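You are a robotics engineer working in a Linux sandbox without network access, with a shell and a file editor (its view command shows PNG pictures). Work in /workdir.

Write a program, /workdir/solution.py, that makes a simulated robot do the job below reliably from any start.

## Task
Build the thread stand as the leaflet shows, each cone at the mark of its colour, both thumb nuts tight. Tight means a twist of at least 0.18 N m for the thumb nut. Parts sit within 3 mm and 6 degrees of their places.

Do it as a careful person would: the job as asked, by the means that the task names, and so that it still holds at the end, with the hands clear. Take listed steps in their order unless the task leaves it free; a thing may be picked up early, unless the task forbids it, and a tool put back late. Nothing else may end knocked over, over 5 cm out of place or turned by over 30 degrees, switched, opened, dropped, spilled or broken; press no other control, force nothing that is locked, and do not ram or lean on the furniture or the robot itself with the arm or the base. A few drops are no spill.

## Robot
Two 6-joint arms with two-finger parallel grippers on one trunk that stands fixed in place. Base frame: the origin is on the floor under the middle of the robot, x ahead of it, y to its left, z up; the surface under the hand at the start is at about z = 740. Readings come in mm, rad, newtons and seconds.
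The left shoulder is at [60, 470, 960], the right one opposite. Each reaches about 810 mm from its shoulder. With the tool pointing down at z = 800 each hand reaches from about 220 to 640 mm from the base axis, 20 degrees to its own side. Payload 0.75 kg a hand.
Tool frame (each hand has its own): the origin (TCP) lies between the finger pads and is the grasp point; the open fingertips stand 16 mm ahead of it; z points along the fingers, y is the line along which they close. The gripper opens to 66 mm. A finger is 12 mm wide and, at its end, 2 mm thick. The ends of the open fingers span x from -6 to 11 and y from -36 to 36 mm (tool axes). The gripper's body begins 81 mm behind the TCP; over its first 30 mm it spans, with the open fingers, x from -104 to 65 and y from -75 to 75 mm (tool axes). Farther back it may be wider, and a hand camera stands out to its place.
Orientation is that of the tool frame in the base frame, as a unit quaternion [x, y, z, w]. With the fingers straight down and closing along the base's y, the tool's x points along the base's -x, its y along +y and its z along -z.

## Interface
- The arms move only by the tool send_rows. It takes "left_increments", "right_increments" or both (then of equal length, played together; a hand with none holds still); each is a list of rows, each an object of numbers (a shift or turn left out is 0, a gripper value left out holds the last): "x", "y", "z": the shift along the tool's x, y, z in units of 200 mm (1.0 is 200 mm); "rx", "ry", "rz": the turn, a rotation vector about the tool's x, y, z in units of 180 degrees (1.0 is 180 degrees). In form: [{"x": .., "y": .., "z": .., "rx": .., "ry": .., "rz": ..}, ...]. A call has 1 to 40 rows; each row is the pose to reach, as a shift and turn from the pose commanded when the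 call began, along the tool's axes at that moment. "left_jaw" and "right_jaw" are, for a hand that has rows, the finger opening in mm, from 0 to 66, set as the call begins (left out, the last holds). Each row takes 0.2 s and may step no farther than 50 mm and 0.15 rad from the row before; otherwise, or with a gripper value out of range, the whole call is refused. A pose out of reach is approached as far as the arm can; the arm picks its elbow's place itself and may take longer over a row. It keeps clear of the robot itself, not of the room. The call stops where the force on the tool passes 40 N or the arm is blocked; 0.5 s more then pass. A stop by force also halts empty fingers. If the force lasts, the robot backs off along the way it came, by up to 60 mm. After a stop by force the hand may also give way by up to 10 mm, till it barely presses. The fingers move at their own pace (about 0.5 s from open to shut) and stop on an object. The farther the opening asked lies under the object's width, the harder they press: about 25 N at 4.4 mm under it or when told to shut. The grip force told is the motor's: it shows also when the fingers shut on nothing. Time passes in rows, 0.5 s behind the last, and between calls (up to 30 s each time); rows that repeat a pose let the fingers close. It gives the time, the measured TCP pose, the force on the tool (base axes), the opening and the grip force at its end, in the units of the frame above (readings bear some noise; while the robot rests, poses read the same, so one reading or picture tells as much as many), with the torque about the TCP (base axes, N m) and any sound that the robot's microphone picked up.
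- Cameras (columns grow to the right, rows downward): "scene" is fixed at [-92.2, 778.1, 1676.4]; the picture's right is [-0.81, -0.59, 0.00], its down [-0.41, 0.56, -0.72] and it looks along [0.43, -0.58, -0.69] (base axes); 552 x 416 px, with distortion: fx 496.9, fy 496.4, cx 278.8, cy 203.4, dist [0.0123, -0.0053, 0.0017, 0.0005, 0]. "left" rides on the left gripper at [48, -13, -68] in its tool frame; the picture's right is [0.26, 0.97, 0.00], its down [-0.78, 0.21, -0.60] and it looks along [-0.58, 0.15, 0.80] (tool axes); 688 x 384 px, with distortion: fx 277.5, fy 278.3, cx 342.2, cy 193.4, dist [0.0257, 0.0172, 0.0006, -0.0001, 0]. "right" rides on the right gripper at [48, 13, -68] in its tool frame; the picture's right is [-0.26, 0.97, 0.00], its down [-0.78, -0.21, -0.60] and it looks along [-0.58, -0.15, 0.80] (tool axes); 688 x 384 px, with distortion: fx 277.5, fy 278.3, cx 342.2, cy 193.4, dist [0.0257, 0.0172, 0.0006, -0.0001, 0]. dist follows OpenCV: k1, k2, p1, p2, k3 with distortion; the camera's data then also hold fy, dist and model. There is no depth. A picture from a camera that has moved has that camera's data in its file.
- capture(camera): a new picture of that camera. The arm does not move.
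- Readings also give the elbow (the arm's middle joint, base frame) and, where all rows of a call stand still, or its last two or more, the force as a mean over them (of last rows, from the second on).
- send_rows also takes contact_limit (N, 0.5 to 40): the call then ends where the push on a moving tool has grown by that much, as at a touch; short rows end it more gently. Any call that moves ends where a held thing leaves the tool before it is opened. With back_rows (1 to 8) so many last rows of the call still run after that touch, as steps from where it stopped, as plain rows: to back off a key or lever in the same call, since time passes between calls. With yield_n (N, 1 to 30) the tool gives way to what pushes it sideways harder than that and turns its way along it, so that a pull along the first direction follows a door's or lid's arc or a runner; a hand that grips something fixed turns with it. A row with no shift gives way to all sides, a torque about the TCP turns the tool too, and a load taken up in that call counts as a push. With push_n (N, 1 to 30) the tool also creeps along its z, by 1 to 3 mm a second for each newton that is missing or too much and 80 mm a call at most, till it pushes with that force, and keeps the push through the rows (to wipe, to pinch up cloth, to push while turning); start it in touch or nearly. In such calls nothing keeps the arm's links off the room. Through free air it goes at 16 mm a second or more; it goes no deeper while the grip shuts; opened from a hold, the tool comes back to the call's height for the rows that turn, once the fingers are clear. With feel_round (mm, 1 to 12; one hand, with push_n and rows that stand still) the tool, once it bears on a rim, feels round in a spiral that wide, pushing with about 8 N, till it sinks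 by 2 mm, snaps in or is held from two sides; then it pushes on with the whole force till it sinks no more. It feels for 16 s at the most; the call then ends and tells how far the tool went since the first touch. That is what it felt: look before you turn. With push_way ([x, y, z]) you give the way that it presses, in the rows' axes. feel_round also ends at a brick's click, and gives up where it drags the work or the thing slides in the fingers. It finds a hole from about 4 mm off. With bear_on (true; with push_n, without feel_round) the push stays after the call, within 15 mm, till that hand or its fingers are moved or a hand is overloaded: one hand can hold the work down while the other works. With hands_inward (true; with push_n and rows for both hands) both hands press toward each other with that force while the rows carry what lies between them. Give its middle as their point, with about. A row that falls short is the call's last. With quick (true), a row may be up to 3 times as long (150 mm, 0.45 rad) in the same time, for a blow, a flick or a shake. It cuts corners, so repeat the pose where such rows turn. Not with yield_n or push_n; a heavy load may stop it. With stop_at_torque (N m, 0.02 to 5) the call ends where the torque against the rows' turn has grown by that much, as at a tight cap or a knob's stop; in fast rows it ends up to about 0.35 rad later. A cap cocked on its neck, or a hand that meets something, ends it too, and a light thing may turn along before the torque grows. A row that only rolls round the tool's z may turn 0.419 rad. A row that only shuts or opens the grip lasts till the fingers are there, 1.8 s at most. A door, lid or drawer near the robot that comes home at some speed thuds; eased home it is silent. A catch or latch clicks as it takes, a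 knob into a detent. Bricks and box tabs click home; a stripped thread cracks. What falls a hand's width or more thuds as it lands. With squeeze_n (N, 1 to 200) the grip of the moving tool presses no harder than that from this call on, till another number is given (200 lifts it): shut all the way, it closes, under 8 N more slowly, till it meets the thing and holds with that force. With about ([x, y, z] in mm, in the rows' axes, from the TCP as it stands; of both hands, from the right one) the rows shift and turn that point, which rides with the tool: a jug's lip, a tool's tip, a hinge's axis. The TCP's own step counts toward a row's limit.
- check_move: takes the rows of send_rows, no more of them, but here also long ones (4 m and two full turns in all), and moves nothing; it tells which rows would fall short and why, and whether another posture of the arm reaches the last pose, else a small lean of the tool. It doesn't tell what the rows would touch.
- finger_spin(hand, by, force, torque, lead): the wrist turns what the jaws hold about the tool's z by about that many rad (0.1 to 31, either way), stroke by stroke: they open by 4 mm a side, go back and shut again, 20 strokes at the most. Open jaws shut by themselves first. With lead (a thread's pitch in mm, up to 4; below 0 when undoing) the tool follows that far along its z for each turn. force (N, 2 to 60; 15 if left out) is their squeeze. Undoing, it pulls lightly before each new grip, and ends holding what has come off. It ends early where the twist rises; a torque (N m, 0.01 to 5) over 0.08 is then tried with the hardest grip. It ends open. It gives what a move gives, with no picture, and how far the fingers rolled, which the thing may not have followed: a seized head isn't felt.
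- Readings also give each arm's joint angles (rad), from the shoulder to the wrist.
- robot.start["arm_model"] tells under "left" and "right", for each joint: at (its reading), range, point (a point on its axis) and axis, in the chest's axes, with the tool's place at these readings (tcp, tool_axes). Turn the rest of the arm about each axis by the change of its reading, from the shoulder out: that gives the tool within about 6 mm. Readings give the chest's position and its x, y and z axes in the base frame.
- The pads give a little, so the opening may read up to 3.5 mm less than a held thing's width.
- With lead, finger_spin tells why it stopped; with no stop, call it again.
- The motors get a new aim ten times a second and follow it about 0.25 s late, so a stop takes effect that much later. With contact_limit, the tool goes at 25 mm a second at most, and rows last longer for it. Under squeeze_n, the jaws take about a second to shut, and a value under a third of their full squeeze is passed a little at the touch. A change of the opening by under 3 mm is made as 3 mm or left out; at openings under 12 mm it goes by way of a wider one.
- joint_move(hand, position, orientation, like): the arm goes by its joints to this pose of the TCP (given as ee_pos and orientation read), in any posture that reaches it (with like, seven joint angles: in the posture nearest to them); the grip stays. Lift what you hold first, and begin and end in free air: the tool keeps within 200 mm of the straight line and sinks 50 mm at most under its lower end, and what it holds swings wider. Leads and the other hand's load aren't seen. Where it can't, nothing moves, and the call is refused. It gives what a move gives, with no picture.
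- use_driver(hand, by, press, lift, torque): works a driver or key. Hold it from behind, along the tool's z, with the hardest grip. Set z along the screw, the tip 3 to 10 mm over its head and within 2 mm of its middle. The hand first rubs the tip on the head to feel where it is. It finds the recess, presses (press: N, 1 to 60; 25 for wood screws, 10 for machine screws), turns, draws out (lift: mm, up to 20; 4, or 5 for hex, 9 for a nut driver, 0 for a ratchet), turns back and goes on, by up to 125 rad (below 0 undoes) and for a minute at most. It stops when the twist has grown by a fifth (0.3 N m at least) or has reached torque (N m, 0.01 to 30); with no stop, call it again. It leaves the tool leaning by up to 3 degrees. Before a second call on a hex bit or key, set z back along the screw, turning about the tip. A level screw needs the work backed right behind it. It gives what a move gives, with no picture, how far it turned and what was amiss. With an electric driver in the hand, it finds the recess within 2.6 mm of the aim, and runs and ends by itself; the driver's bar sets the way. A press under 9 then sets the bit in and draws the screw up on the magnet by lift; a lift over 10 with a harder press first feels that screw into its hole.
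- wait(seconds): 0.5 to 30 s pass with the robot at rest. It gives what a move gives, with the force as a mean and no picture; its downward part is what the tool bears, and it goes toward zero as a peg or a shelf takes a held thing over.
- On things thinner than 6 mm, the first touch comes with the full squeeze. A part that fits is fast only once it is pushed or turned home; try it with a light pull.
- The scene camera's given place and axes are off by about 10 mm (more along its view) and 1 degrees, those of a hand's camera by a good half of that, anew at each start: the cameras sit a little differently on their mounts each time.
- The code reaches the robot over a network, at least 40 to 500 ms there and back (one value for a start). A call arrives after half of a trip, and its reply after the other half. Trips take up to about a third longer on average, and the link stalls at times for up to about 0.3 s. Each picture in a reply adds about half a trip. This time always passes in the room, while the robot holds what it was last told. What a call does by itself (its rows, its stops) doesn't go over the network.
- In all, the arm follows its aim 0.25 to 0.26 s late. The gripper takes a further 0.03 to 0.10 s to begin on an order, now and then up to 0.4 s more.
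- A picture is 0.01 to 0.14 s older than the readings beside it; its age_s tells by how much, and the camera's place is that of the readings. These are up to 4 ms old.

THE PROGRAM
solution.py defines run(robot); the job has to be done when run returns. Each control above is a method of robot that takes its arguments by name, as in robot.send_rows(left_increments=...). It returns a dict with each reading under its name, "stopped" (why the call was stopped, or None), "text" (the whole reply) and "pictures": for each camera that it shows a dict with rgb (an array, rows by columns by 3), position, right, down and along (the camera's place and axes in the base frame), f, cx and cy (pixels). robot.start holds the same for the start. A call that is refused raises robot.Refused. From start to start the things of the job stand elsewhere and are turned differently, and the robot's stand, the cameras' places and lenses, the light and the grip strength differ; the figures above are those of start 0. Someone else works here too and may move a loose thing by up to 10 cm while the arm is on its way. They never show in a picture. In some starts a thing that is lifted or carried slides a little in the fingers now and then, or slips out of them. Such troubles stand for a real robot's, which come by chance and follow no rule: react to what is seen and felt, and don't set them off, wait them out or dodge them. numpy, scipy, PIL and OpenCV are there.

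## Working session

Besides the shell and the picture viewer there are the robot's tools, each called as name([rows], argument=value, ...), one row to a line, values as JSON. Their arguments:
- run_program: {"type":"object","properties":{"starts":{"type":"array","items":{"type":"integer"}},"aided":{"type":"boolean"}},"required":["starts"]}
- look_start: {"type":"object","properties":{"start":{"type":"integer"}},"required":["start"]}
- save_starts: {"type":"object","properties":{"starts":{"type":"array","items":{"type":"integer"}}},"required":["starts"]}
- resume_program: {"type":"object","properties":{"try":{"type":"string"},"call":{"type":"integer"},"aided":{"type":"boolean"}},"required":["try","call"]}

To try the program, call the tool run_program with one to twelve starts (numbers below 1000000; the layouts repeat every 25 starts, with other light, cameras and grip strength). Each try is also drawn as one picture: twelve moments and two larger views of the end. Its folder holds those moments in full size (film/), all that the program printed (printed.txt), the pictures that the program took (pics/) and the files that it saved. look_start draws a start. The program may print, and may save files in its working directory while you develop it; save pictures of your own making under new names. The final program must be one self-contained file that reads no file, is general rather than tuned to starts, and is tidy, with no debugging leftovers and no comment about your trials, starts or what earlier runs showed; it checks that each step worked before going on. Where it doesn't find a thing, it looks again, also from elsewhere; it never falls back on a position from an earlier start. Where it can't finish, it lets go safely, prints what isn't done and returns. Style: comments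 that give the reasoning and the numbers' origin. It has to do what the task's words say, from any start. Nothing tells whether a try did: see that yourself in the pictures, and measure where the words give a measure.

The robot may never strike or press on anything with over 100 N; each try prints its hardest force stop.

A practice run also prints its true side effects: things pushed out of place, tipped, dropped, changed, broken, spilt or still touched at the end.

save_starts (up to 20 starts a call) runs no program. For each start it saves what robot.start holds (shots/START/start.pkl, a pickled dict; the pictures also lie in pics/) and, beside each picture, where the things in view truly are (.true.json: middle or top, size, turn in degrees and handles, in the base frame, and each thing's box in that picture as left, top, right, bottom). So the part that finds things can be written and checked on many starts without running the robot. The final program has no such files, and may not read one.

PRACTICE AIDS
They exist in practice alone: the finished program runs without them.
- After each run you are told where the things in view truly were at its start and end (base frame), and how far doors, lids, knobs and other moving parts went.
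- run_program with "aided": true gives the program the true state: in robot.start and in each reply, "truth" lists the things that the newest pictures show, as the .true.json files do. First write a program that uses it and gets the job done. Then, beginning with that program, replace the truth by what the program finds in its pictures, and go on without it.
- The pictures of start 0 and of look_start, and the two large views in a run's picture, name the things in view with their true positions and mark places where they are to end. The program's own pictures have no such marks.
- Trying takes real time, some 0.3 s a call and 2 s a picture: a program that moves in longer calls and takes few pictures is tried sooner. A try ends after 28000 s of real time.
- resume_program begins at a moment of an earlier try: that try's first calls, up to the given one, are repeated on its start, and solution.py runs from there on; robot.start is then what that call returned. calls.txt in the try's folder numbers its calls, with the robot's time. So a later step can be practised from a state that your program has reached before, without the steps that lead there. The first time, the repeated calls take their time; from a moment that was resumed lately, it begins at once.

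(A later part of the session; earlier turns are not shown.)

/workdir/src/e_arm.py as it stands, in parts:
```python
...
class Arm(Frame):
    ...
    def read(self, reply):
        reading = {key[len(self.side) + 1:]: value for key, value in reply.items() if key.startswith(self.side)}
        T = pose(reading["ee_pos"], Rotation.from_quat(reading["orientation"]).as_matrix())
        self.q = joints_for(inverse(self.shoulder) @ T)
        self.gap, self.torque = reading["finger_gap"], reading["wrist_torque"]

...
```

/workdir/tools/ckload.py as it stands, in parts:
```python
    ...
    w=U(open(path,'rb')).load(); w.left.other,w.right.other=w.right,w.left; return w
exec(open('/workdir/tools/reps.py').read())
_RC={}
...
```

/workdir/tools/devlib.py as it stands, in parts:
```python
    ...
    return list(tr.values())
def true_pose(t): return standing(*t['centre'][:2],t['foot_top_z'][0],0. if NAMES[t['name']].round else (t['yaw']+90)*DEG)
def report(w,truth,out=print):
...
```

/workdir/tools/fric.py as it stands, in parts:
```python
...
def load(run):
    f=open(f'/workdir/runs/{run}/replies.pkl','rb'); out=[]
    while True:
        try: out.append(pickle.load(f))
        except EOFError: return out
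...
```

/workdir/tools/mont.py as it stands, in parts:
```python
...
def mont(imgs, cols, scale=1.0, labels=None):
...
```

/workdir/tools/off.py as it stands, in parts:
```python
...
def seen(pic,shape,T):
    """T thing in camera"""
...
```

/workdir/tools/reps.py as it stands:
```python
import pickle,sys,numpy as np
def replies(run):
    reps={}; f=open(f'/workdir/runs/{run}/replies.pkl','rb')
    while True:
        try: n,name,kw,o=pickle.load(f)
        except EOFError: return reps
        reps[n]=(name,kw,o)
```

```bash
cd /workdir; export OMP_NUM_THREADS=1; (timeout 400 python tools/offtrace.py 025_start40 26 29 31 2>&1 | tail -6) & (timeout 400 python tools/offplan.py 3 2>&1 | tail -5 | cut -c1-700); wait; df -h /workdir | tail -1; du -sh runs
```

```text
    if __name__=='__main__': test(sys.argv[1],list(map(int,sys.argv[2:])),pic='/workdir/v/a.png')
                             ~~~~^^^^^^^^^^^^^^^^^^^^^^^^^^^^^^^^^^^^^^^^^^^^^^^^^^^^^^^^^^^^^^^^
  File "/workdir/tools/offtrace.py", line 12, in test
    lost=w.lost(); kind=lost[0].kind; _b=Tracer.bear_out; _l=Tracer.lay_in
                        ~~~~^^^
IndexError: list index out of range
Traceback (most recent call last):
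  File "/workdir/tools/offplan.py", line 32, in <module>
    m,pl=f; arm=m.arm; part=m.part; o=w.other(arm); o.q=o.joints(tool_at(*PARKED[o.side])); arm.gap=HOLDS[part.kind].opening
                                      ^^^^^^^
AttributeError: 'Job' object has no attribute 'other'
/dev/vda        252G   40G   42G  49% /
38G	runs
```

```bash
cd /workdir; export OMP_NUM_THREADS=1; sed -i 's/w\.other(arm)/arm.other/' tools/offplan.py; (timeout 400 python tools/offtrace.py 025_start40 29 31 2>&1 | tail -6) & (timeout 400 python tools/offplan.py 3 2>&1 | tail -5 | cut -c1-700); wait; du -sh runs/025_start40/* | sort -h | tail -4; du -shc runs/025_* | tail -1
```

```text
29 0.6s hints [[676.0, -143.0, 743.0]] 
31 0.9s hints [[677.0, -143.0, 743.0]] 
3: dR30:14 dL30:12 (dR25:12@415,-111) dL30:12 hL25:14 hL25:12 hL25:12 (nL30:9@312,-88) (nR20:9@466,-87) pL35:10 pL35:10 cL30:12 cL20:10 cL20:11 bL10:13 nL10:13 nR20:12 68s [ 0.3 22.4] [ 0.6 34. ]
11M	runs/025_start40/ov
61M	runs/025_start40/lk
76M	runs/025_start40/pics
315M	runs/025_start40/ck
5.8G	total
```

```bash
cd /workdir; rm -rf runs/01[0-9]_*/ck runs/02[0-2]_*/ck; cp -r src old/src_026; cp solution.py old/solution_026.py; df -h /workdir | tail -1; python -c "
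import numpy as np
from scipy.spatial.distance import cdist
print(cdist([np.ones(3),np.zeros(3)],[np.ones(3),np.zeros(3)]).max())"; grep -n "open(\|import " solution.py
```

```text
/dev/vda        252G   28G   54G  34% /
1.7320508075688772
13:import contextlib
14:import itertools
16:import cv2
17:import numpy as np
18:from scipy.sparse.csgraph import dijkstra
19:from scipy.spatial.distance import cdist
20:from scipy.spatial.transform import Rotation
21:from scipy.stats import qmc
```

run_program(starts=[20,21,22,23,24,53,54,55,56,57,58,59])

```text
start 20: the program ran to its end; ended at 1690 s after 869 calls; force stops 0; side effects: none; picture: runs/026_start20/film.png
truly, at the start (base frame, mm): thread stand foot middle [426.0, 58.0, 797.0], turned -91.0 degrees; square post middle [550.0, 253.0, 866.0], turned -90.0 degrees; square post middle [610.0, 253.0, 866.0], turned -90.0 degrees; cone dish middle [320.0, -268.0, 750.0], turned -135.0 degrees; cone holder middle [566.0, 172.0, 757.0], turned -152.0 degrees; binding thread cone middle [605.0, 356.0, 824.0], turned -57.0 degrees; cone dish middle [476.0, -238.0, 750.0], turned -85.0 degrees; cone holder middle [596.0, -69.0, 757.0], turned -11.0 degrees; binding thread cone middle [286.0, 364.0, 824.0], turned 38.0 degrees; cone dish middle [629.0, -224.0, 750.0], turned -91.0 degrees; binding thread cone middle [446.0, 353.0, 824.0], turned 16.0 degrees; thread guide bar middle [296.0, 44.0, 758.0], turned -88.0 degrees; thumb nut middle [577.0, -118.0, 749.0], turned -15.0 degrees; toothed pulley middle [320.0, 645.0, 750.0], turned -90.0 degrees; spacer sleeve middle [320.0, 725.0, 752.0], turned -90.0 degrees; chain divider middle [370.0, -390.0, 755.0], turned -85.0 degrees
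truly, at the end (base frame, mm): thread stand foot middle [426.0, 58.0, 797.0], turned -91.0 degrees; square post middle [420.0, -129.0, 875.0], turned -94.0 degrees; square post middle [430.0, 245.0, 875.0], turned -94.0 degrees; cone dish middle [423.0, -53.0, 766.0], turned -3.0 degrees; binding thread cone middle [429.0, 168.0, 843.0], turned -29.0 degrees; cone dish middle [428.0, 169.0, 766.0], turned -71.0 degrees; binding thread cone middle [425.0, 58.0, 843.0], turned 21.0 degrees; cone dish middle [425.0, 58.0, 766.0], turned -48.0 degrees; binding thread cone middle [424.0, -54.0, 843.0], turned 0.0 degrees; thread guide bar middle [425.0, 58.0, 975.0], turned -91.0 degrees; thumb nut middle [429.0, 245.0, 988.0], turned 2.0 degrees; thumb nut middle [420.0, -130.0, 989.0], turned -36.0 degrees; chain divider middle [370.0, -390.0, 755.0], turned -85.0 degrees; knurled nut middle [320.0, 565.0, 750.0], turned -90.0 degrees; toothed pulley middle [320.0, 645.0, 750.0], turned -90.0 degrees; chain divider middle [430.0, -390.0, 755.0], turned -88.0 degrees
Setback: the holder has been moved
The thread stand is built and both thumb nuts are tight.

start 21: the program ran to its end; ended at 1612 s after 891 calls; force stops 0; side effects: none; picture: runs/026_start21/film.png
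truly, at the start (base frame, mm): thread stand foot middle [432.0, 113.0, 797.0], turned -90.0 degrees; square post middle [535.0, 286.0, 866.0], turned -90.0 degrees; square post middle [595.0, 285.0, 866.0], turned -90.0 degrees; cone dish middle [309.0, -185.0, 750.0], turned -1.0 degrees; cone holder middle [584.0, 54.0, 757.0], turned -117.0 degrees; binding thread cone middle [615.0, 400.0, 824.0], turned -107.0 degrees; cone dish middle [510.0, -194.0, 750.0], turned 68.0 degrees; cone holder middle [265.0, 285.0, 757.0], turned -53.0 degrees; binding thread cone middle [306.0, 413.0, 824.0], turned 176.0 degrees; cone dish middle [677.0, -190.0, 750.0], turned 113.0 degrees; cone holder middle [592.0, 177.0, 757.0], turned -58.0 degrees; binding thread cone middle [449.0, 395.0, 824.0], turned -76.0 degrees; thread guide bar middle [320.0, 118.0, 758.0], turned -90.0 degrees; thumb nut middle [599.0, -16.0, 749.0], turned 47.0 degrees; thumb nut middle [542.0, -75.0, 749.0], turned -64.0 degrees; toothed pulley middle [320.0, 695.0, 750.0], turned -90.0 degrees
truly, at the end (base frame, mm): thread stand foot middle [432.0, 113.0, 797.0], turned -90.0 degrees; square post middle [431.0, -74.0, 874.0], turned 177.0 degrees; square post middle [433.0, 300.0, 874.0], turned -93.0 degrees; binding thread cone middle [434.0, 224.0, 843.0], turned -93.0 degrees; cone dish middle [433.0, 222.0, 766.0], turned 53.0 degrees; binding thread cone middle [432.0, 112.0, 843.0], turned 146.0 degrees; cone dish middle [432.0, 2.0, 766.0], turned 138.0 degrees; binding thread cone middle [432.0, 2.0, 843.0], turned -111.0 degrees; thread guide bar middle [432.0, 112.0, 975.0], turned -90.0 degrees; thumb nut middle [431.0, -74.0, 988.0], turned 126.0 degrees; thumb nut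 middle [433.0, 300.0, 988.0], turned -28.0 degrees; chain divider middle [370.0, -340.0, 755.0], turned -85.0 degrees; knurled nut middle [320.0, 615.0, 750.0], turned -90.0 degrees; chain divider middle [430.0, -340.0, 755.0], turned -88.0 degrees; toothed pulley middle [320.0, 695.0, 750.0], turned -90.0 degrees; scrap tray middle [445.0, 553.0, 755.0], turned -90.0 degrees
The thread stand is built and both thumb nuts are tight.

start 22: the program ran to its end; ended at 1697 s after 924 calls; force stops 0; side effects: none; picture: runs/026_start22/film.png
truly, at the start (base frame, mm): thread stand foot middle [427.0, 24.0, 797.0], turned -91.0 degrees; square post middle [537.0, 167.0, 866.0], turned -85.0 degrees; square post middle [596.0, 172.0, 866.0], turned -85.0 degrees; cone dish middle [345.0, -273.0, 750.0], turned -89.0 degrees; cone holder middle [567.0, 303.0, 757.0], turned 160.0 degrees; binding thread cone middle [708.0, 310.0, 824.0], turned -173.0 degrees; cone dish middle [474.0, -263.0, 750.0], turned -85.0 degrees; cone holder middle [599.0, 81.0, 757.0], turned -2.0 degrees; binding thread cone middle [300.0, 308.0, 824.0], turned 98.0 degrees; cone dish middle [633.0, -290.0, 750.0], turned -101.0 degrees; cone holder middle [524.0, -5.0, 757.0], turned -109.0 degrees; binding thread cone middle [464.0, 311.0, 824.0], turned 5.0 degrees; thread guide bar middle [292.0, 24.0, 758.0], turned -90.0 degrees; thumb nut middle [600.0, -49.0, 749.0], turned -80.0 degrees; thumb nut middle [547.0, -140.0, 749.0], turned 21.0 degrees; spacer sleeve middle [320.0, 675.0, 752.0], turned -90.0 degrees
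truly, at the end (base frame, mm): thread stand foot middle [427.0, 24.0, 797.0], turned -91.0 degrees; square post middle [429.0, 211.0, 874.0], turned -92.0 degrees; square post middle [425.0, -163.0, 874.0], turned -94.0 degrees; cone dish middle [428.0, 134.0, 766.0], turned 106.0 degrees; binding thread cone middle [430.0, 134.0, 843.0], turned -157.0 degrees; cone dish middle [426.0, -86.0, 766.0], turned -175.0 degrees; binding thread cone middle [427.0, 24.0, 843.0], turned 84.0 degrees; cone dish middle [427.0, 24.0, 766.0], turned -56.0 degrees; binding thread cone middle [427.0, -87.0, 843.0], turned 78.0 degrees; thread guide bar middle [427.0, 25.0, 975.0], turned -90.0 degrees; thumb nut middle [425.0, -163.0, 988.0], turned -11.0 degrees; thumb nut middle [429.0, 211.0, 988.0], turned -49.0 degrees; chain divider middle [370.0, -440.0, 755.0], turned -85.0 degrees; toothed pulley middle [320.0, 595.0, 750.0], turned -90.0 degrees; knurled nut middle [320.0, 515.0, 750.0], turned -90.0 degrees; chain divider middle [430.0, -440.0, 755.0], turned -88.0 degrees
Setback: the left camera does not show the foot
Setback: the left arm fell short: stopped in row 7 (left hand): the held thing left the tool; the commanded pose is now the measured one
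The thread stand is built and both thumb nuts are tight.

start 23: the program ran to its end; ended at 1917 s after 963 calls; force stops 0; side effects: none; picture: runs/026_start23/film.png
truly, at the start (base frame, mm): thread stand foot middle [436.0, 123.0, 797.0], turned -94.0 degrees; square post middle [550.0, 303.0, 866.0], turned -90.0 degrees; square post middle [610.0, 303.0, 866.0], turned -90.0 degrees; cone dish middle [323.0, -189.0, 750.0], turned -83.0 degrees; cone holder middle [556.0, 217.0, 757.0], turned 141.0 degrees; binding thread cone middle [648.0, 412.0, 824.0], turned -82.0 degrees; cone dish middle [466.0, -159.0, 750.0], turned -89.0 degrees; cone holder middle [588.0, 113.0, 757.0], turned 87.0 degrees; binding thread cone middle [295.0, 471.0, 824.0], turned 23.0 degrees; cone dish middle [624.0, -196.0, 750.0], turned 0.0 degrees; cone holder middle [549.0, -19.0, 757.0], turned -169.0 degrees; binding thread cone middle [430.0, 408.0, 824.0], turned 78.0 degrees; thread guide bar middle [286.0, 103.0, 758.0], turned -90.0 degrees; thumb nut middle [551.0, 47.0, 749.0], turned -96.0 degrees; thumb nut middle [614.0, 16.0, 749.0], turned -90.0 degrees; chain divider middle [370.0, -340.0, 755.0], turned -85.0 degrees
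truly, at the end (base frame, mm): thread stand foot middle [436.0, 123.0, 797.0], turned -94.0 degrees; square post middle [423.0, -63.0, 874.0], turned 173.0 degrees; square post middle [449.0, 310.0, 874.0], turned -96.0 degrees; cone dish middle [436.0, 123.0, 766.0], turned 92.0 degrees; binding thread cone middle [445.0, 233.0, 843.0], turned -69.0 degrees; cone dish middle [443.0, 233.0, 766.0], turned -41.0 degrees; binding thread cone middle [436.0, 122.0, 843.0], turned -26.0 degrees; cone dish middle [428.0, 13.0, 766.0], turned 26.0 degrees; binding thread cone middle [428.0, 12.0, 843.0], turned 44.0 degrees; thread guide bar middle [436.0, 123.0, 975.0], turned -94.0 degrees; thumb nut middle [449.0, 310.0, 988.0], turned -112.0 degrees; thumb nut middle [423.0, -63.0, 988.0], turned -123.0 degrees; chain divider middle [370.0, -340.0, 755.0], turned -85.0 degrees; chain divider middle [430.0, -340.0, 755.0], turned -88.0 degrees; scrap tray middle [445.0, 553.0, 755.0], turned -90.0 degrees; chain divider middle [490.0, -340.0, 755.0], turned -98.0 degrees
Setback: the dish has been moved
The thread stand is built and both thumb nuts are tight.

start 24: the program ran to its end; ended at 1682 s after 985 calls; force stops 0; side effects: none; picture: runs/026_start24/film.png
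truly, at the start (base frame, mm): thread stand foot middle [447.0, 165.0, 797.0], turned -90.0 degrees; square post middle [545.0, 344.0, 866.0], turned -83.0 degrees; square post middle [605.0, 351.0, 866.0], turned -83.0 degrees; cone dish middle [319.0, -135.0, 750.0], turned 0.0 degrees; cone holder middle [590.0, 268.0, 757.0], turned 127.0 degrees; binding thread cone middle [663.0, 461.0, 824.0], turned -70.0 degrees; cone dish middle [463.0, -137.0, 750.0], turned -95.0 degrees; cone holder middle [539.0, 209.0, 757.0], turned -177.0 degrees; binding thread cone middle [334.0, 456.0, 824.0], turned -41.0 degrees; cone dish middle [677.0, -130.0, 750.0], turned 16.0 degrees; cone holder middle [557.0, 106.0, 757.0], turned 133.0 degrees; binding thread cone middle [466.0, 452.0, 824.0], turned 10.0 degrees; thread guide bar middle [310.0, 136.0, 758.0], turned -81.0 degrees; thumb nut middle [554.0, 43.0, 749.0], turned -99.0 degrees; thumb nut middle [586.0, -18.0, 749.0], turned 158.0 degrees; chain divider middle [370.0, -290.0, 755.0], turned -85.0 degrees
truly, at the end (base frame, mm): thread stand foot middle [447.0, 165.0, 797.0], turned -90.0 degrees; square post middle [448.0, -22.0, 874.0], turned 177.0 degrees; square post middle [447.0, 352.0, 874.0], turned -91.0 degrees; cone dish middle [448.0, 55.0, 766.0], turned 13.0 degrees; binding thread cone middle [448.0, 276.0, 843.0], turned -55.0 degrees; cone dish middle [447.0, 276.0, 766.0], turned 101.0 degrees; binding thread cone middle [448.0, 165.0, 843.0], turned -86.0 degrees; cone dish middle [448.0, 165.0, 766.0], turned 45.0 degrees; binding thread cone middle [449.0, 55.0, 843.0], turned -32.0 degrees; thread guide bar middle [448.0, 166.0, 975.0], turned -90.0 degrees; thumb nut middle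 [447.0, 352.0, 988.0], turned -79.0 degrees; thumb nut middle [448.0, -22.0, 988.0], turned 26.0 degrees; chain divider middle [370.0, -290.0, 755.0], turned -85.0 degrees; chain divider middle [430.0, -290.0, 755.0], turned -88.0 degrees; scrap tray middle [445.0, 603.0, 755.0], turned -90.0 degrees; chain divider middle [490.0, -290.0, 755.0], turned -98.0 degrees
The thread stand is built and both thumb nuts are tight.

start 53: the program ran to its end; ended at 2226 s after 1073 calls; force stops 0; side effects: none; picture: runs/026_start53/film.png
truly, at the start (base frame, mm): thread stand foot middle [426.0, 158.0, 797.0], turned -91.0 degrees; square post middle [549.0, 356.0, 866.0], turned -86.0 degrees; square post middle [609.0, 360.0, 866.0], turned -86.0 degrees; cone dish middle [319.0, -122.0, 750.0], turned -2.0 degrees; cone holder middle [555.0, 285.0, 757.0], turned -61.0 degrees; binding thread cone middle [616.0, 466.0, 824.0], turned -58.0 degrees; cone dish middle [486.0, -137.0, 750.0], turned -88.0 degrees; cone holder middle [562.0, 200.0, 757.0], turned -84.0 degrees; binding thread cone middle [289.0, 504.0, 824.0], turned 36.0 degrees; cone dish middle [647.0, -124.0, 750.0], turned -90.0 degrees; cone holder middle [571.0, 141.0, 757.0], turned 91.0 degrees; binding thread cone middle [477.0, 460.0, 824.0], turned -1.0 degrees; thread guide bar middle [302.0, 191.0, 758.0], turned -95.0 degrees; thumb nut middle [565.0, 49.0, 749.0], turned 66.0 degrees; thumb nut middle [560.0, -40.0, 749.0], turned 76.0 degrees; bar rest middle [302.0, 191.0, 747.0], turned -95.0 degrees
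truly, at the end (base frame, mm): thread stand foot middle [426.0, 158.0, 797.0], turned -91.0 degrees; square post middle [422.0, -29.0, 875.0], turned 176.0 degrees; square post middle [430.0, 346.0, 874.0], turned -93.0 degrees; cone dish middle [429.0, 269.0, 766.0], turned -168.0 degrees; binding thread cone middle [429.0, 268.0, 843.0], turned -46.0 degrees; cone dish middle [426.0, 158.0, 766.0], turned 16.0 degrees; binding thread cone middle [427.0, 157.0, 843.0], turned -26.0 degrees; cone dish middle [424.0, 49.0, 766.0], turned -62.0 degrees; binding thread cone middle [425.0, 47.0, 843.0], turned -50.0 degrees; thread guide bar middle [426.0, 158.0, 975.0], turned -91.0 degrees; thumb nut middle [430.0, 346.0, 988.0], turned 59.0 degrees; thumb nut middle [422.0, -29.0, 988.0], turned 35.0 degrees; chain divider middle [370.0, -290.0, 755.0], turned -85.0 degrees; knurled nut middle [320.0, 665.0, 750.0], turned -90.0 degrees; chain divider middle [430.0, -290.0, 755.0], turned -88.0 degrees; toothed pulley middle [320.0, 745.0, 750.0], turned -90.0 degrees
The thread stand is built and both thumb nuts are tight.

start 54: the program ran to its end; ended at 1667 s after 979 calls; force stops 0; side effects: none; picture: runs/026_start54/film.png
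truly, at the start (base frame, mm): thread stand foot middle [426.0, 68.0, 797.0], turned -91.0 degrees; square post middle [527.0, 237.0, 866.0], turned -92.0 degrees; square post middle [587.0, 236.0, 866.0], turned -92.0 degrees; cone dish middle [325.0, -241.0, 750.0], turned 1.0 degrees; cone holder middle [555.0, 329.0, 757.0], turned 66.0 degrees; binding thread cone middle [665.0, 356.0, 824.0], turned 129.0 degrees; cone dish middle [478.0, -241.0, 750.0], turned 135.0 degrees; cone holder middle [555.0, 93.0, 757.0], turned -48.0 degrees; binding thread cone middle [296.0, 429.0, 824.0], turned 46.0 degrees; cone dish middle [651.0, -236.0, 750.0], turned 10.0 degrees; cone holder middle [590.0, -6.0, 757.0], turned -89.0 degrees; binding thread cone middle [429.0, 370.0, 824.0], turned 6.0 degrees; thread guide bar middle [294.0, 48.0, 758.0], turned -91.0 degrees; thumb nut middle [529.0, -71.0, 749.0], turned 161.0 degrees; thumb nut middle [578.0, -122.0, 749.0], turned 9.0 degrees; bar rest middle [294.0, 48.0, 747.0], turned -91.0 degrees
truly, at the end (base frame, mm): thread stand foot middle [426.0, 68.0, 797.0], turned -91.0 degrees; square post middle [423.0, -119.0, 875.0], turned 176.0 degrees; square post middle [431.0, 254.0, 875.0], turned -94.0 degrees; cone dish middle [423.0, -42.0, 766.0], turned -120.0 degrees; binding thread cone middle [428.0, 179.0, 843.0], turned 113.0 degrees; cone dish middle [428.0, 178.0, 766.0], turned 165.0 degrees; binding thread cone middle [426.0, 67.0, 843.0], turned 16.0 degrees; cone dish middle [426.0, 67.0, 766.0], turned 39.0 degrees; binding thread cone middle [423.0, -42.0, 843.0], turned 109.0 degrees; thread guide bar middle [428.0, 67.0, 975.0], turned -91.0 degrees; thumb nut middle [432.0, 254.0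, 988.0], turned 103.0 degrees; thumb nut middle [424.0, -119.0, 988.0], turned -29.0 degrees; chain divider middle [370.0, -390.0, 755.0], turned -85.0 degrees; knurled nut middle [320.0, 565.0, 750.0], turned -90.0 degrees; toothed pulley middle [320.0, 645.0, 750.0], turned -90.0 degrees; chain divider middle [430.0, -390.0, 755.0], turned -88.0 degrees
Setback: the colours of cones and marks are not all seen
The thread stand is built and both thumb nuts are tight.

start 55: the program ran to its end; ended at 2008 s after 1006 calls; force stops 0; side effects: none; picture: runs/026_start55/film.png
truly, at the start (base frame, mm): thread stand foot middle [444.0, 114.0, 797.0], turned -87.0 degrees; square post middle [550.0, 303.0, 866.0], turned -90.0 degrees; square post middle [610.0, 303.0, 866.0], turned -90.0 degrees; cone dish middle [324.0, -192.0, 750.0], turned -91.0 degrees; cone holder middle [574.0, 250.0, 757.0], turned -87.0 degrees; binding thread cone middle [688.0, 415.0, 824.0], turned -15.0 degrees; cone dish middle [469.0, -165.0, 750.0], turned -92.0 degrees; cone holder middle [548.0, 113.0, 757.0], turned 85.0 degrees; binding thread cone middle [307.0, 387.0, 824.0], turned -83.0 degrees; cone dish middle [616.0, -199.0, 750.0], turned -77.0 degrees; cone holder middle [607.0, 134.0, 757.0], turned -69.0 degrees; binding thread cone middle [447.0, 416.0, 824.0], turned 101.0 degrees; thread guide bar middle [323.0, 116.0, 758.0], turned -91.0 degrees; thumb nut middle [552.0, 38.0, 749.0], turned -98.0 degrees; thumb nut middle [607.0, 35.0, 749.0], turned 29.0 degrees; wheel middle [430.0, 855.0, 751.0], turned -90.0 degrees
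truly, at the end (base frame, mm): thread stand foot middle [444.0, 114.0, 797.0], turned -87.0 degrees; square post middle [454.0, -72.0, 875.0], turned -180.0 degrees; square post middle [434.0, 301.0, 875.0], turned -89.0 degrees; cone dish middle [443.0, 114.0, 766.0], turned 62.0 degrees; binding thread cone middle [437.0, 223.0, 843.0], turned 2.0 degrees; cone dish middle [437.0, 224.0, 766.0], turned 16.0 degrees; binding thread cone middle [444.0, 113.0, 843.0], turned -109.0 degrees; cone dish middle [450.0, 5.0, 766.0], turned -58.0 degrees; binding thread cone middle [450.0, 4.0, 843.0], turned 57.0 degrees; thread guide bar middle [444.0, 114.0, 975.0], turned -87.0 degrees; thumb nut middle [434.0, 301.0, 988.0], turned -67.0 degrees; thumb nut middle [454.0, -72.0, 988.0], turned 7.0 degrees; chain divider middle [370.0, -340.0, 755.0], turned -85.0 degrees; knurled nut middle [320.0, 615.0, 750.0], turned -90.0 degrees; toothed pulley middle [320.0, 695.0, 750.0], turned -90.0 degrees; chain divider middle [430.0, -340.0, 755.0], turned -88.0 degrees
Setback: the holder has been moved
The thread stand is built and both thumb nuts are tight.

start 56: the program ran to its end; ended at 1918 s after 1019 calls; force stops 0; side effects: none; picture: runs/026_start56/film.png
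truly, at the start (base frame, mm): thread stand foot middle [423.0, 106.0, 797.0], turned -90.0 degrees; square post middle [548.0, 285.0, 866.0], turned -83.0 degrees; square post middle [608.0, 293.0, 866.0], turned -83.0 degrees; cone dish middle [327.0, -178.0, 750.0], turned -101.0 degrees; cone holder middle [523.0, 175.0, 757.0], turned -22.0 degrees; binding thread cone middle [672.0, 408.0, 824.0], turned -58.0 degrees; cone dish middle [475.0, -174.0, 750.0], turned -90.0 degrees; cone holder middle [565.0, 12.0, 757.0], turned -95.0 degrees; binding thread cone middle [309.0, 437.0, 824.0], turned -17.0 degrees; cone dish middle [659.0, -254.0, 750.0], turned -103.0 degrees; cone holder middle [605.0, 111.0, 757.0], turned -99.0 degrees; binding thread cone middle [473.0, 401.0, 824.0], turned 118.0 degrees; thread guide bar middle [310.0, 135.0, 758.0], turned -82.0 degrees; thumb nut middle [540.0, -88.0, 749.0], turned -161.0 degrees; thumb nut middle [604.0, -81.0, 749.0], turned -35.0 degrees; bar rest middle [310.0, 135.0, 747.0], turned -82.0 degrees
truly, at the end (base frame, mm): thread stand foot middle [423.0, 106.0, 797.0], turned -90.0 degrees; square post middle [423.0, -82.0, 875.0], turned 178.0 degrees; square post middle [422.0, 293.0, 875.0], turned -92.0 degrees; cone dish middle [423.0, -4.0, 766.0], turned 64.0 degrees; binding thread cone middle [423.0, 215.0, 843.0], turned -43.0 degrees; cone dish middle [422.0, 216.0, 766.0], turned -14.0 degrees; binding thread cone middle [423.0, 105.0, 843.0], turned -62.0 degrees; cone dish middle [422.0, 105.0, 766.0], turned -42.0 degrees; binding thread cone middle [424.0, -5.0, 843.0], turned 89.0 degrees; thread guide bar middle [422.0, 106.0, 975.0], turned -90.0 degrees; thumb nut middle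 [421.0, 293.0, 988.0], turned -133.0 degrees; thumb nut middle [422.0, -82.0, 988.0], turned -97.0 degrees; chain divider middle [370.0, -340.0, 755.0], turned -85.0 degrees; knurled nut middle [320.0, 615.0, 750.0], turned -90.0 degrees; chain divider middle [430.0, -340.0, 755.0], turned -88.0 degrees; toothed pulley middle [320.0, 695.0, 750.0], turned -90.0 degrees
Setback: the right hand has come down on something
The thread stand is built and both thumb nuts are tight.

start 57: the program ran to its end; ended at 1593 s after 1016 calls; force stops 0; side effects: none; picture: runs/026_start57/film.png
truly, at the start (base frame, mm): thread stand foot middle [450.0, 168.0, 797.0], turned -90.0 degrees; square post middle [550.0, 353.0, 866.0], turned -90.0 degrees; square post middle [610.0, 353.0, 866.0], turned -90.0 degrees; cone dish middle [324.0, -135.0, 750.0], turned 85.0 degrees; cone holder middle [605.0, 120.0, 757.0], turned 155.0 degrees; binding thread cone middle [592.0, 457.0, 824.0], turned -107.0 degrees; cone dish middle [471.0, -149.0, 750.0], turned -88.0 degrees; cone holder middle [597.0, 207.0, 757.0], turned -7.0 degrees; binding thread cone middle [316.0, 461.0, 824.0], turned 70.0 degrees; cone dish middle [638.0, -140.0, 750.0], turned -96.0 degrees; cone holder middle [275.0, -34.0, 757.0], turned 156.0 degrees; binding thread cone middle [445.0, 462.0, 824.0], turned 7.0 degrees; thread guide bar middle [338.0, 167.0, 758.0], turned -88.0 degrees; toothed pulley middle [320.0, 745.0, 750.0], turned -90.0 degrees; knurled nut middle [320.0, 665.0, 750.0], turned -90.0 degrees; spacer sleeve middle [320.0, 825.0, 752.0], turned -90.0 degrees
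truly, at the end (base frame, mm): thread stand foot middle [450.0, 168.0, 797.0], turned -90.0 degrees; square post middle [450.0, -19.0, 874.0], turned 177.0 degrees; square post middle [450.0, 355.0, 874.0], turned -92.0 degrees; cone dish middle [449.0, 278.0, 766.0], turned -49.0 degrees; binding thread cone middle [451.0, 279.0, 843.0], turned -92.0 degrees; cone dish middle [450.0, 168.0, 766.0], turned -178.0 degrees; binding thread cone middle [449.0, 167.0, 843.0], turned 23.0 degrees; cone dish middle [450.0, 58.0, 766.0], turned -66.0 degrees; binding thread cone middle [449.0, 58.0, 843.0], turned -38.0 degrees; thread guide bar middle [450.0, 168.0, 975.0], turned -90.0 degrees; thumb nut middle [450.0, 355.0, 988.0], turned 3.0 degrees; thumb nut middle [450.0, -19.0, 988.0], turned -149.0 degrees; chain divider middle [370.0, -290.0, 755.0], turned -85.0 degrees; knurled nut middle [320.0, 665.0, 750.0], turned -90.0 degrees; chain divider middle [430.0, -290.0, 755.0], turned -88.0 degrees; toothed pulley middle [320.0, 745.0, 750.0], turned -90.0 degrees
The thread stand is built and both thumb nuts are tight.

start 58: the program ran to its end; ended at 1617 s after 929 calls; force stops 0; side effects: none; picture: runs/026_start58/film.png
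truly, at the start (base frame, mm): thread stand foot middle [442.0, 63.0, 797.0], turned -91.0 degrees; square post middle [545.0, 254.0, 866.0], turned -95.0 degrees; square post middle [605.0, 249.0, 866.0], turned -95.0 degrees; cone dish middle [375.0, -239.0, 750.0], turned 29.0 degrees; cone holder middle [555.0, 168.0, 757.0], turned 164.0 degrees; binding thread cone middle [620.0, 355.0, 824.0], turned -86.0 degrees; cone dish middle [532.0, -221.0, 750.0], turned -95.0 degrees; cone holder middle [559.0, 64.0, 757.0], turned 35.0 degrees; binding thread cone middle [316.0, 354.0, 824.0], turned 117.0 degrees; cone dish middle [698.0, -255.0, 750.0], turned 48.0 degrees; cone holder middle [555.0, -8.0, 757.0], turned 170.0 degrees; binding thread cone middle [487.0, 367.0, 824.0], turned 5.0 degrees; thread guide bar middle [317.0, 59.0, 758.0], turned -95.0 degrees; thumb nut middle [561.0, -72.0, 749.0], turned 173.0 degrees; thumb nut middle [543.0, -122.0, 749.0], turned -71.0 degrees; toothed pulley middle [320.0, 645.0, 750.0], turned -90.0 degrees
truly, at the end (base frame, mm): thread stand foot middle [442.0, 63.0, 797.0], turned -91.0 degrees; square post middle [439.0, -124.0, 875.0], turned -93.0 degrees; square post middle [447.0, 250.0, 875.0], turned -94.0 degrees; cone dish middle [445.0, 174.0, 766.0], turned 133.0 degrees; binding thread cone middle [447.0, 174.0, 843.0], turned -61.0 degrees; cone dish middle [440.0, -46.0, 766.0], turned -126.0 degrees; binding thread cone middle [443.0, 63.0, 843.0], turned 83.0 degrees; cone dish middle [442.0, 63.0, 766.0], turned 91.0 degrees; binding thread cone middle [440.0, -47.0, 843.0], turned -25.0 degrees; thread guide bar middle [444.0, 63.0, 975.0], turned -91.0 degrees; thumb nut middle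 [439.0, -123.0, 988.0], turned 115.0 degrees; thumb nut middle [448.0, 250.0, 988.0], turned 19.0 degrees; chain divider middle [370.0, -390.0, 755.0], turned -85.0 degrees; knurled nut middle [320.0, 565.0, 750.0], turned -90.0 degrees; toothed pulley middle [320.0, 645.0, 750.0], turned -90.0 degrees; chain divider middle [430.0, -390.0, 755.0], turned -88.0 degrees
Setback: the left arm fell short: stopped in row 6 (left hand): the held thing left the tool; the commanded pose is now the measured one
The thread stand is built and both thumb nuts are tight.

start 59: the program ran to its end; ended at 1688 s after 973 calls; force stops 0; side effects: none; picture: runs/026_start59/film.png
truly, at the start (base frame, mm): thread stand foot middle [429.0, 72.0, 797.0], turned -88.0 degrees; square post middle [546.0, 217.0, 866.0], turned -55.0 degrees; square post middle [595.0, 252.0, 866.0], turned -55.0 degrees; cone dish middle [340.0, -226.0, 750.0], turned 95.0 degrees; cone holder middle [590.0, 91.0, 757.0], turned 167.0 degrees; binding thread cone middle [619.0, 352.0, 824.0], turned -169.0 degrees; cone dish middle [475.0, -224.0, 750.0], turned -90.0 degrees; cone holder middle [604.0, -42.0, 757.0], turned 108.0 degrees; binding thread cone middle [303.0, 452.0, 824.0], turned -178.0 degrees; cone dish middle [621.0, -259.0, 750.0], turned 31.0 degrees; cone holder middle [555.0, 23.0, 757.0], turned -144.0 degrees; binding thread cone middle [429.0, 358.0, 824.0], turned 14.0 degrees; thread guide bar middle [318.0, 137.0, 758.0], turned -90.0 degrees; thumb nut middle [537.0, -68.0, 749.0], turned 120.0 degrees; thumb nut middle [582.0, -137.0, 749.0], turned 122.0 degrees; toothed pulley middle [320.0, 645.0, 750.0], turned -90.0 degrees
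truly, at the end (base frame, mm): thread stand foot middle [429.0, 72.0, 797.0], turned -88.0 degrees; square post middle [423.0, 259.0, 875.0], turned -1.0 degrees; square post middle [433.0, -115.0, 875.0], turned -91.0 degrees; cone dish middle [426.0, 182.0, 766.0], turned -129.0 degrees; binding thread cone middle [426.0, 184.0, 843.0], turned -138.0 degrees; cone dish middle [432.0, -38.0, 766.0], turned 87.0 degrees; binding thread cone middle [430.0, 71.0, 843.0], turned 138.0 degrees; cone dish middle [429.0, 72.0, 766.0], turned 47.0 degrees; binding thread cone middle [433.0, -39.0, 843.0], turned 2.0 degrees; thread guide bar middle [428.0, 72.0, 975.0], turned -88.0 degrees; thumb nut middle [433.0, -115.0, 988.0], turned 95.0 degrees; thumb nut middle [423.0, 258.0, 988.0], turned 137.0 degrees; chain divider middle [370.0, -390.0, 755.0], turned -85.0 degrees; knurled nut middle [320.0, 565.0, 750.0], turned -90.0 degrees; chain divider middle [430.0, -390.0, 755.0], turned -88.0 degrees; toothed pulley middle [320.0, 645.0, 750.0], turned -90.0 degrees
The thread stand is built and both thumb nuts are tight.
```

```bash
cd /workdir; cmp solution.py old/solution_026.py && echo same; ls runs/026_start20 runs/026_start20/film; head -5 runs/026_start20/calls.txt | cut -c1-300; tail -5 runs/026_start20/calls.txt | cut -c1-300; cat runs/026_start20/printed.txt; cat tools/mont.py; cat tools/twists.py
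```

```text
same
runs/026_start20:
calls.txt
film
film.png
pics
printed.txt
solution.py

runs/026_start20/film:
00_0s.png
01_38s.png
02_124s.png
03_187s.png
04_264s.png
05_376s.png
06_595s.png
07_819s.png
08_1008s.png
09_1186s.png
10_1464s.png
11_1690s.png
1 0.9 s joint_move
2 4.2 s send_rows
3 5.2 s joint_move
4 9.9 s send_rows
5 10.2 s capture
865 1679.5 s send_rows
866 1683.2 s send_rows
867 1684.6 s send_rows
868 1684.8 s capture
869 1689.7 s send_rows
Setback: the holder has been moved
The thread stand is built and both thumb nuts are tight.
import sys, cv2, numpy as np
def mont(imgs, cols, scale=1.0, labels=None):
    h=max(i.shape[0] for i in imgs); w=max(i.shape[1] for i in imgs)
    rows=(len(imgs)+cols-1)//cols
    out=np.zeros((rows*h,cols*w,3),np.uint8)
    for k,i in enumerate(imgs):
        r,c=divmod(k,cols); out[r*h:r*h+i.shape[0],c*w:c*w+i.shape[1]]=i
    if scale!=1: out=cv2.resize(out,None,fx=scale,fy=scale,interpolation=cv2.INTER_CUBIC if scale>1 else cv2.INTER_AREA)
    if labels:
        for k,l in enumerate(labels):
            r,c=divmod(k,cols); cv2.putText(out,str(l),(int(c*w*scale)+4,int(r*h*scale)+16),0,0.5,(0,0,0),3);cv2.putText(out,str(l),(int(c*w*scale)+4,int(r*h*scale)+16),0,0.5,(0,255,255),1)
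    return out
if __name__=='__main__':
    out=sys.argv[1]; cols=int(sys.argv[2]); sc=float(sys.argv[3])
    fs=sys.argv[4:]
    cv2.imwrite(out,mont([cv2.imread(f) for f in fs],cols,sc,[f.split('/')[-1][:-4] for f in fs]))
import re,sys,glob
for d in sys.argv[1:]:
    out='';grip=''
    for l in open(f'/workdir/runs/{d}/log.txt'):
        if 'TIGHTEN' in l: out+='\n  '+l.split()[0]+':'
        m=re.search(r'turn n(\d+) T (\S+)',l)
        if m: out+=' %d%s'%(round(100*float(m[2])),'' if m[1]!='1' else "'")
        m=re.search(r'jaw \(0,\) -> (\S+) f(\S+)',l)
        if m and out: out+=' |'; grip=m[2]
    print(d,'grip',grip)
    for o in out.split('\n')[1:]: print(o[:8],'strokes',o.count('|'),'...',o[-int(330):])
```

View /workdir/runs/026_start20/film.png

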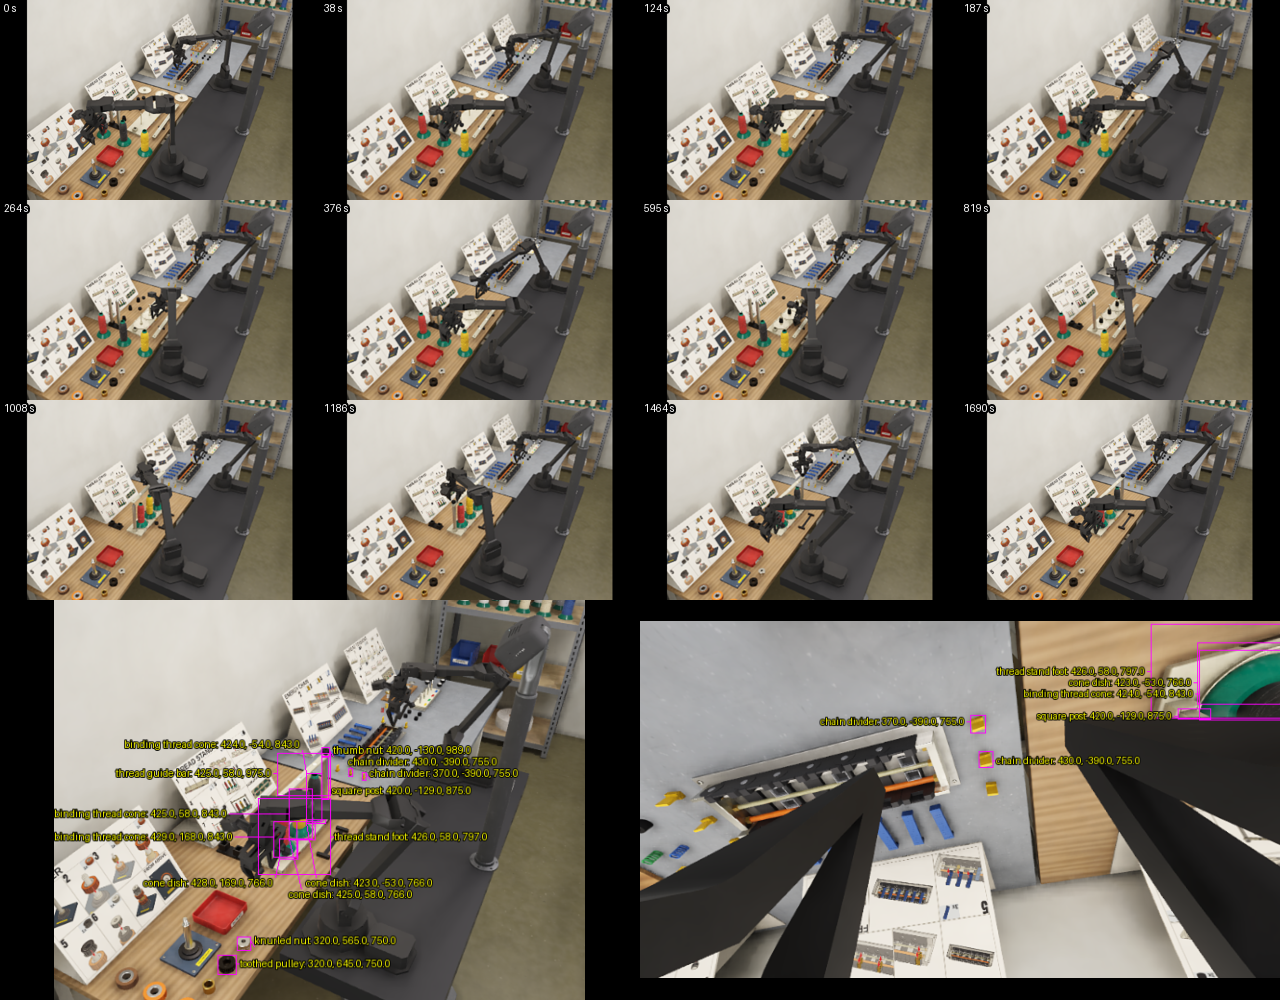

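```bash
cd /workdir; ls runs/026_start20/pics | wc -l; ls runs/026_start20/pics | sort -n | tail -8; f=$(ls runs/026_start20/pics/*.json | sort -V | tail -1); cat $f | head -c 900; echo; ls runs/025_start15/pics | sort -n | tail -4; python - <<'P'
import sys
sys.path.insert(0,'tools')
exec(open('tools/reps.py').read().replace("def replies","import pickle\ndef replies",1))
for r in ['025_start15','025_start28','025_start38','025_start39','025_start40','025_start41','025_start42','025_start43','025_start44','025_start50','025_start51','025_start52']:
    reps=replies(r); seen={}
    for k in sorted(reps)[-25:]:
        for t in reps[k][2].get('truth') or []:
            if t['name'] in('thumb nut','square post','thread guide bar'): seen[(t['name'][:9],round(t['centre'][1]/100))]=t
    print(r,[(k[0],t['centre'][2],t.get('foot_top_z')) for k,t in sorted(seen.items())])
print(t)
P
```

```text
394
877_right.json
877_right.png
894_right.json
894_right.png
910_right.json
910_right.png
927_right.json
927_right.png
{"position": [279.4, -59.4, 1077.4], "right": [0.5582, 0.8148, 0.1569], "down": [0.302, -0.3756, 0.8761], "along": [0.7728, -0.4417, -0.4557], "f": 277.5, "cx": 342.2, "cy": 193.4, "fy": 278.3, "dist": [0.0257, 0.0172, 0.0006, -0.0001, 0], "model": "radial", "age_s": 0.136}
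1036_right.json
1036_right.png
1038_right.json
1038_right.png
025_start15 [('square po', 874.0, [756.0, 993.0]), ('square po', 874.0, [756.0, 993.0]), ('thread gu', 975.0, [971.0, 979.0]), ('thumb nut', 988.0, [979.0, 998.0]), ('thumb nut', 988.0, [979.0, 998.0])]
025_start28 [('square po', 874.0, [756.0, 993.0]), ('square po', 874.0, [756.0, 993.0]), ('thread gu', 975.0, [971.0, 979.0]), ('thumb nut', 988.0, [979.0, 998.0]), ('thumb nut', 988.0, [979.0, 998.0])]
025_start38 [('square po', 874.0, [756.0, 993.0]), ('square po', 874.0, [756.0, 993.0]), ('thread gu', 975.0, [971.0, 979.0]), ('thumb nut', 988.0, [979.0, 998.0]), ('thumb nut', 988.0, [979.0, 998.0])]
025_start39 [('square po', 875.0, [756.0, 993.0]), ('square po', 874.0, [756.0, 993.0]), ('thread gu', 975.0, [971.0, 979.0]), ('thumb nut', 988.0, [979.0, 998.0]), ('thumb nut', 988.0, [979.0, 998.0])]
025_start40 [('square po', 875.0, [756.0, 993.0]), ('square po', 875.0, [756.0, 993.0]), ('thread gu', 975.0, [971.0, 979.0]), ('thumb nut', 988.0, [979.0, 998.0]), ('thumb nut', 988.0, [979.0, 998.0])]
025_start41 [('square po', 874.0, [756.0, 993.0]), ('square po', 874.0, [756.0, 993.0]), ('thread gu', 975.0, [971.0, 979.0]), ('thumb nut', 988.0, [979.0, 998.0]), ('thumb nut', 988.0, [979.0, 998.0])]
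025_start42 [('square po', 875.0, [756.0, 993.0]), ('square po', 875.0, [756.0, 993.0]), ('thread gu', 975.0, [971.0, 979.0]), ('thumb nut', 988.0, [979.0, 998.0]), ('thumb nut', 988.0, [979.0, 998.0])]
025_start43 [('square po', 875.0, [756.0, 993.0]), ('square po', 875.0, [756.0, 993.0]), ('thread gu', 975.0, [971.0, 979.0]), ('thumb nut', 988.0, [979.0, 998.0]), ('thumb nut', 988.0, [979.0, 998.0])]
025_start44 [('square po', 874.0, [756.0, 993.0]), ('square po', 874.0, [756.0, 993.0]), ('square po', 875.0, [756.0, 993.0]), ('thread gu', 975.0, [971.0, 979.0]), ('thumb nut', 988.0, [979.0, 998.0]), ('thumb nut', 988.0, [979.0, 998.0]), ('thumb nut', 988.0, [979.0, 998.0])]
025_start50 [('square po', 874.0, [756.0, 993.0]), ('square po', 874.0, [756.0, 993.0]), ('thread gu', 975.0, [971.0, 979.0]), ('thumb nut', 988.0, [979.0, 998.0]), ('thumb nut', 988.0, [979.0, 998.0])]
025_start51 [('square po', 874.0, [756.0, 993.0]), ('square po', 874.0, [756.0, 993.0]), ('thread gu', 975.0, [971.0, 979.0]), ('thumb nut', 988.0, [979.0, 998.0]), ('thumb nut', 988.0, [979.0, 998.0])]
025_start52 [('square po', 874.0, [756.0, 993.0]), ('square po', 874.0, [756.0, 993.0]), ('thread gu', 975.0, [971.0, 979.0]), ('thumb nut', 988.0, [979.0, 998.0]), ('thumb nut', 988.0, [979.0, 998.0])]
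{'name': 'chain divider', 'centre': [370.0, -340.0, 755.0], 'size': [18.0, 12.0, 29.0], 'yaw': -85.0, 'tilt': 0, 'foot_top_z': [740.0, 769.0]}
```

```bash
cd /workdir; cat > tools/marks.py <<'P'
# for each try: the late hand pictures that best show the foot's marks with the cones
import sys,glob,json,os,numpy as np,cv2
sys.path.insert(0,'/workdir/tools'); from mont import mont
feet={20:(426,58,-91),21:(432,113,-90),22:(427,24,-91),23:(436,123,-94),24:(447,165,-90),53:(426,158,-91),54:(426,68,-91),55:(444,114,-87),56:(423,106,-90),57:(450,168,-90),58:(442,63,-91),59:(429,72,-88)}
def best(run,foot):
    x,y,a=foot; a=np.radians(a+90); R=np.array([[np.cos(a),-np.sin(a),0],[np.sin(a),np.cos(a),0],[0,0,1]])
    P=np.array([(u,v,z) for v in(110,0,-110) for u,z in((-58,9),(-23,70))])@R.T+(x,y,740)
    fs=sorted(glob.glob(f'/workdir/runs/{run}/pics/*.json'),key=lambda p:int(os.path.basename(p).split('_')[0])); fs=fs[int(len(fs)*.72):]; out=[]
    for f in fs:
        c=json.load(open(f)); Q=(P-c['position'])@np.array([c['right'],c['down'],c['along']]).T; uv=Q[:,:2]/Q[:,2:]*c['f']+(c['cx'],c['cy'])
        ok=(Q[:,2]>30)&(uv[:,0]>20)&(uv[:,0]<668)&(uv[:,1]>15)&(uv[:,1]<250); ray=(c['position']-P[2])/np.linalg.norm(c['position']-P[2])
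        out.append((ok.sum()+8*min((-ray@R[:,0]),.5),f[:-4]+'png'))
    return sorted(out)[::-1]
if __name__=='__main__':
    ims=[];lab=[]
    for s in map(int,sys.argv[3:]):
        f=best(f'026_start{s}',feet[s])[int(sys.argv[2])][1]; ims.append(cv2.imread(f)); lab.append(f'{s} '+os.path.basename(f))
    cv2.imwrite(sys.argv[1],mont(ims,2,1,lab))
P
python tools/marks.py v/m1.png 0 20 21 22 23 24 53; python tools/marks.py v/m2.png 0 54 55 56 57 58 59
```

```text
(no output)
```

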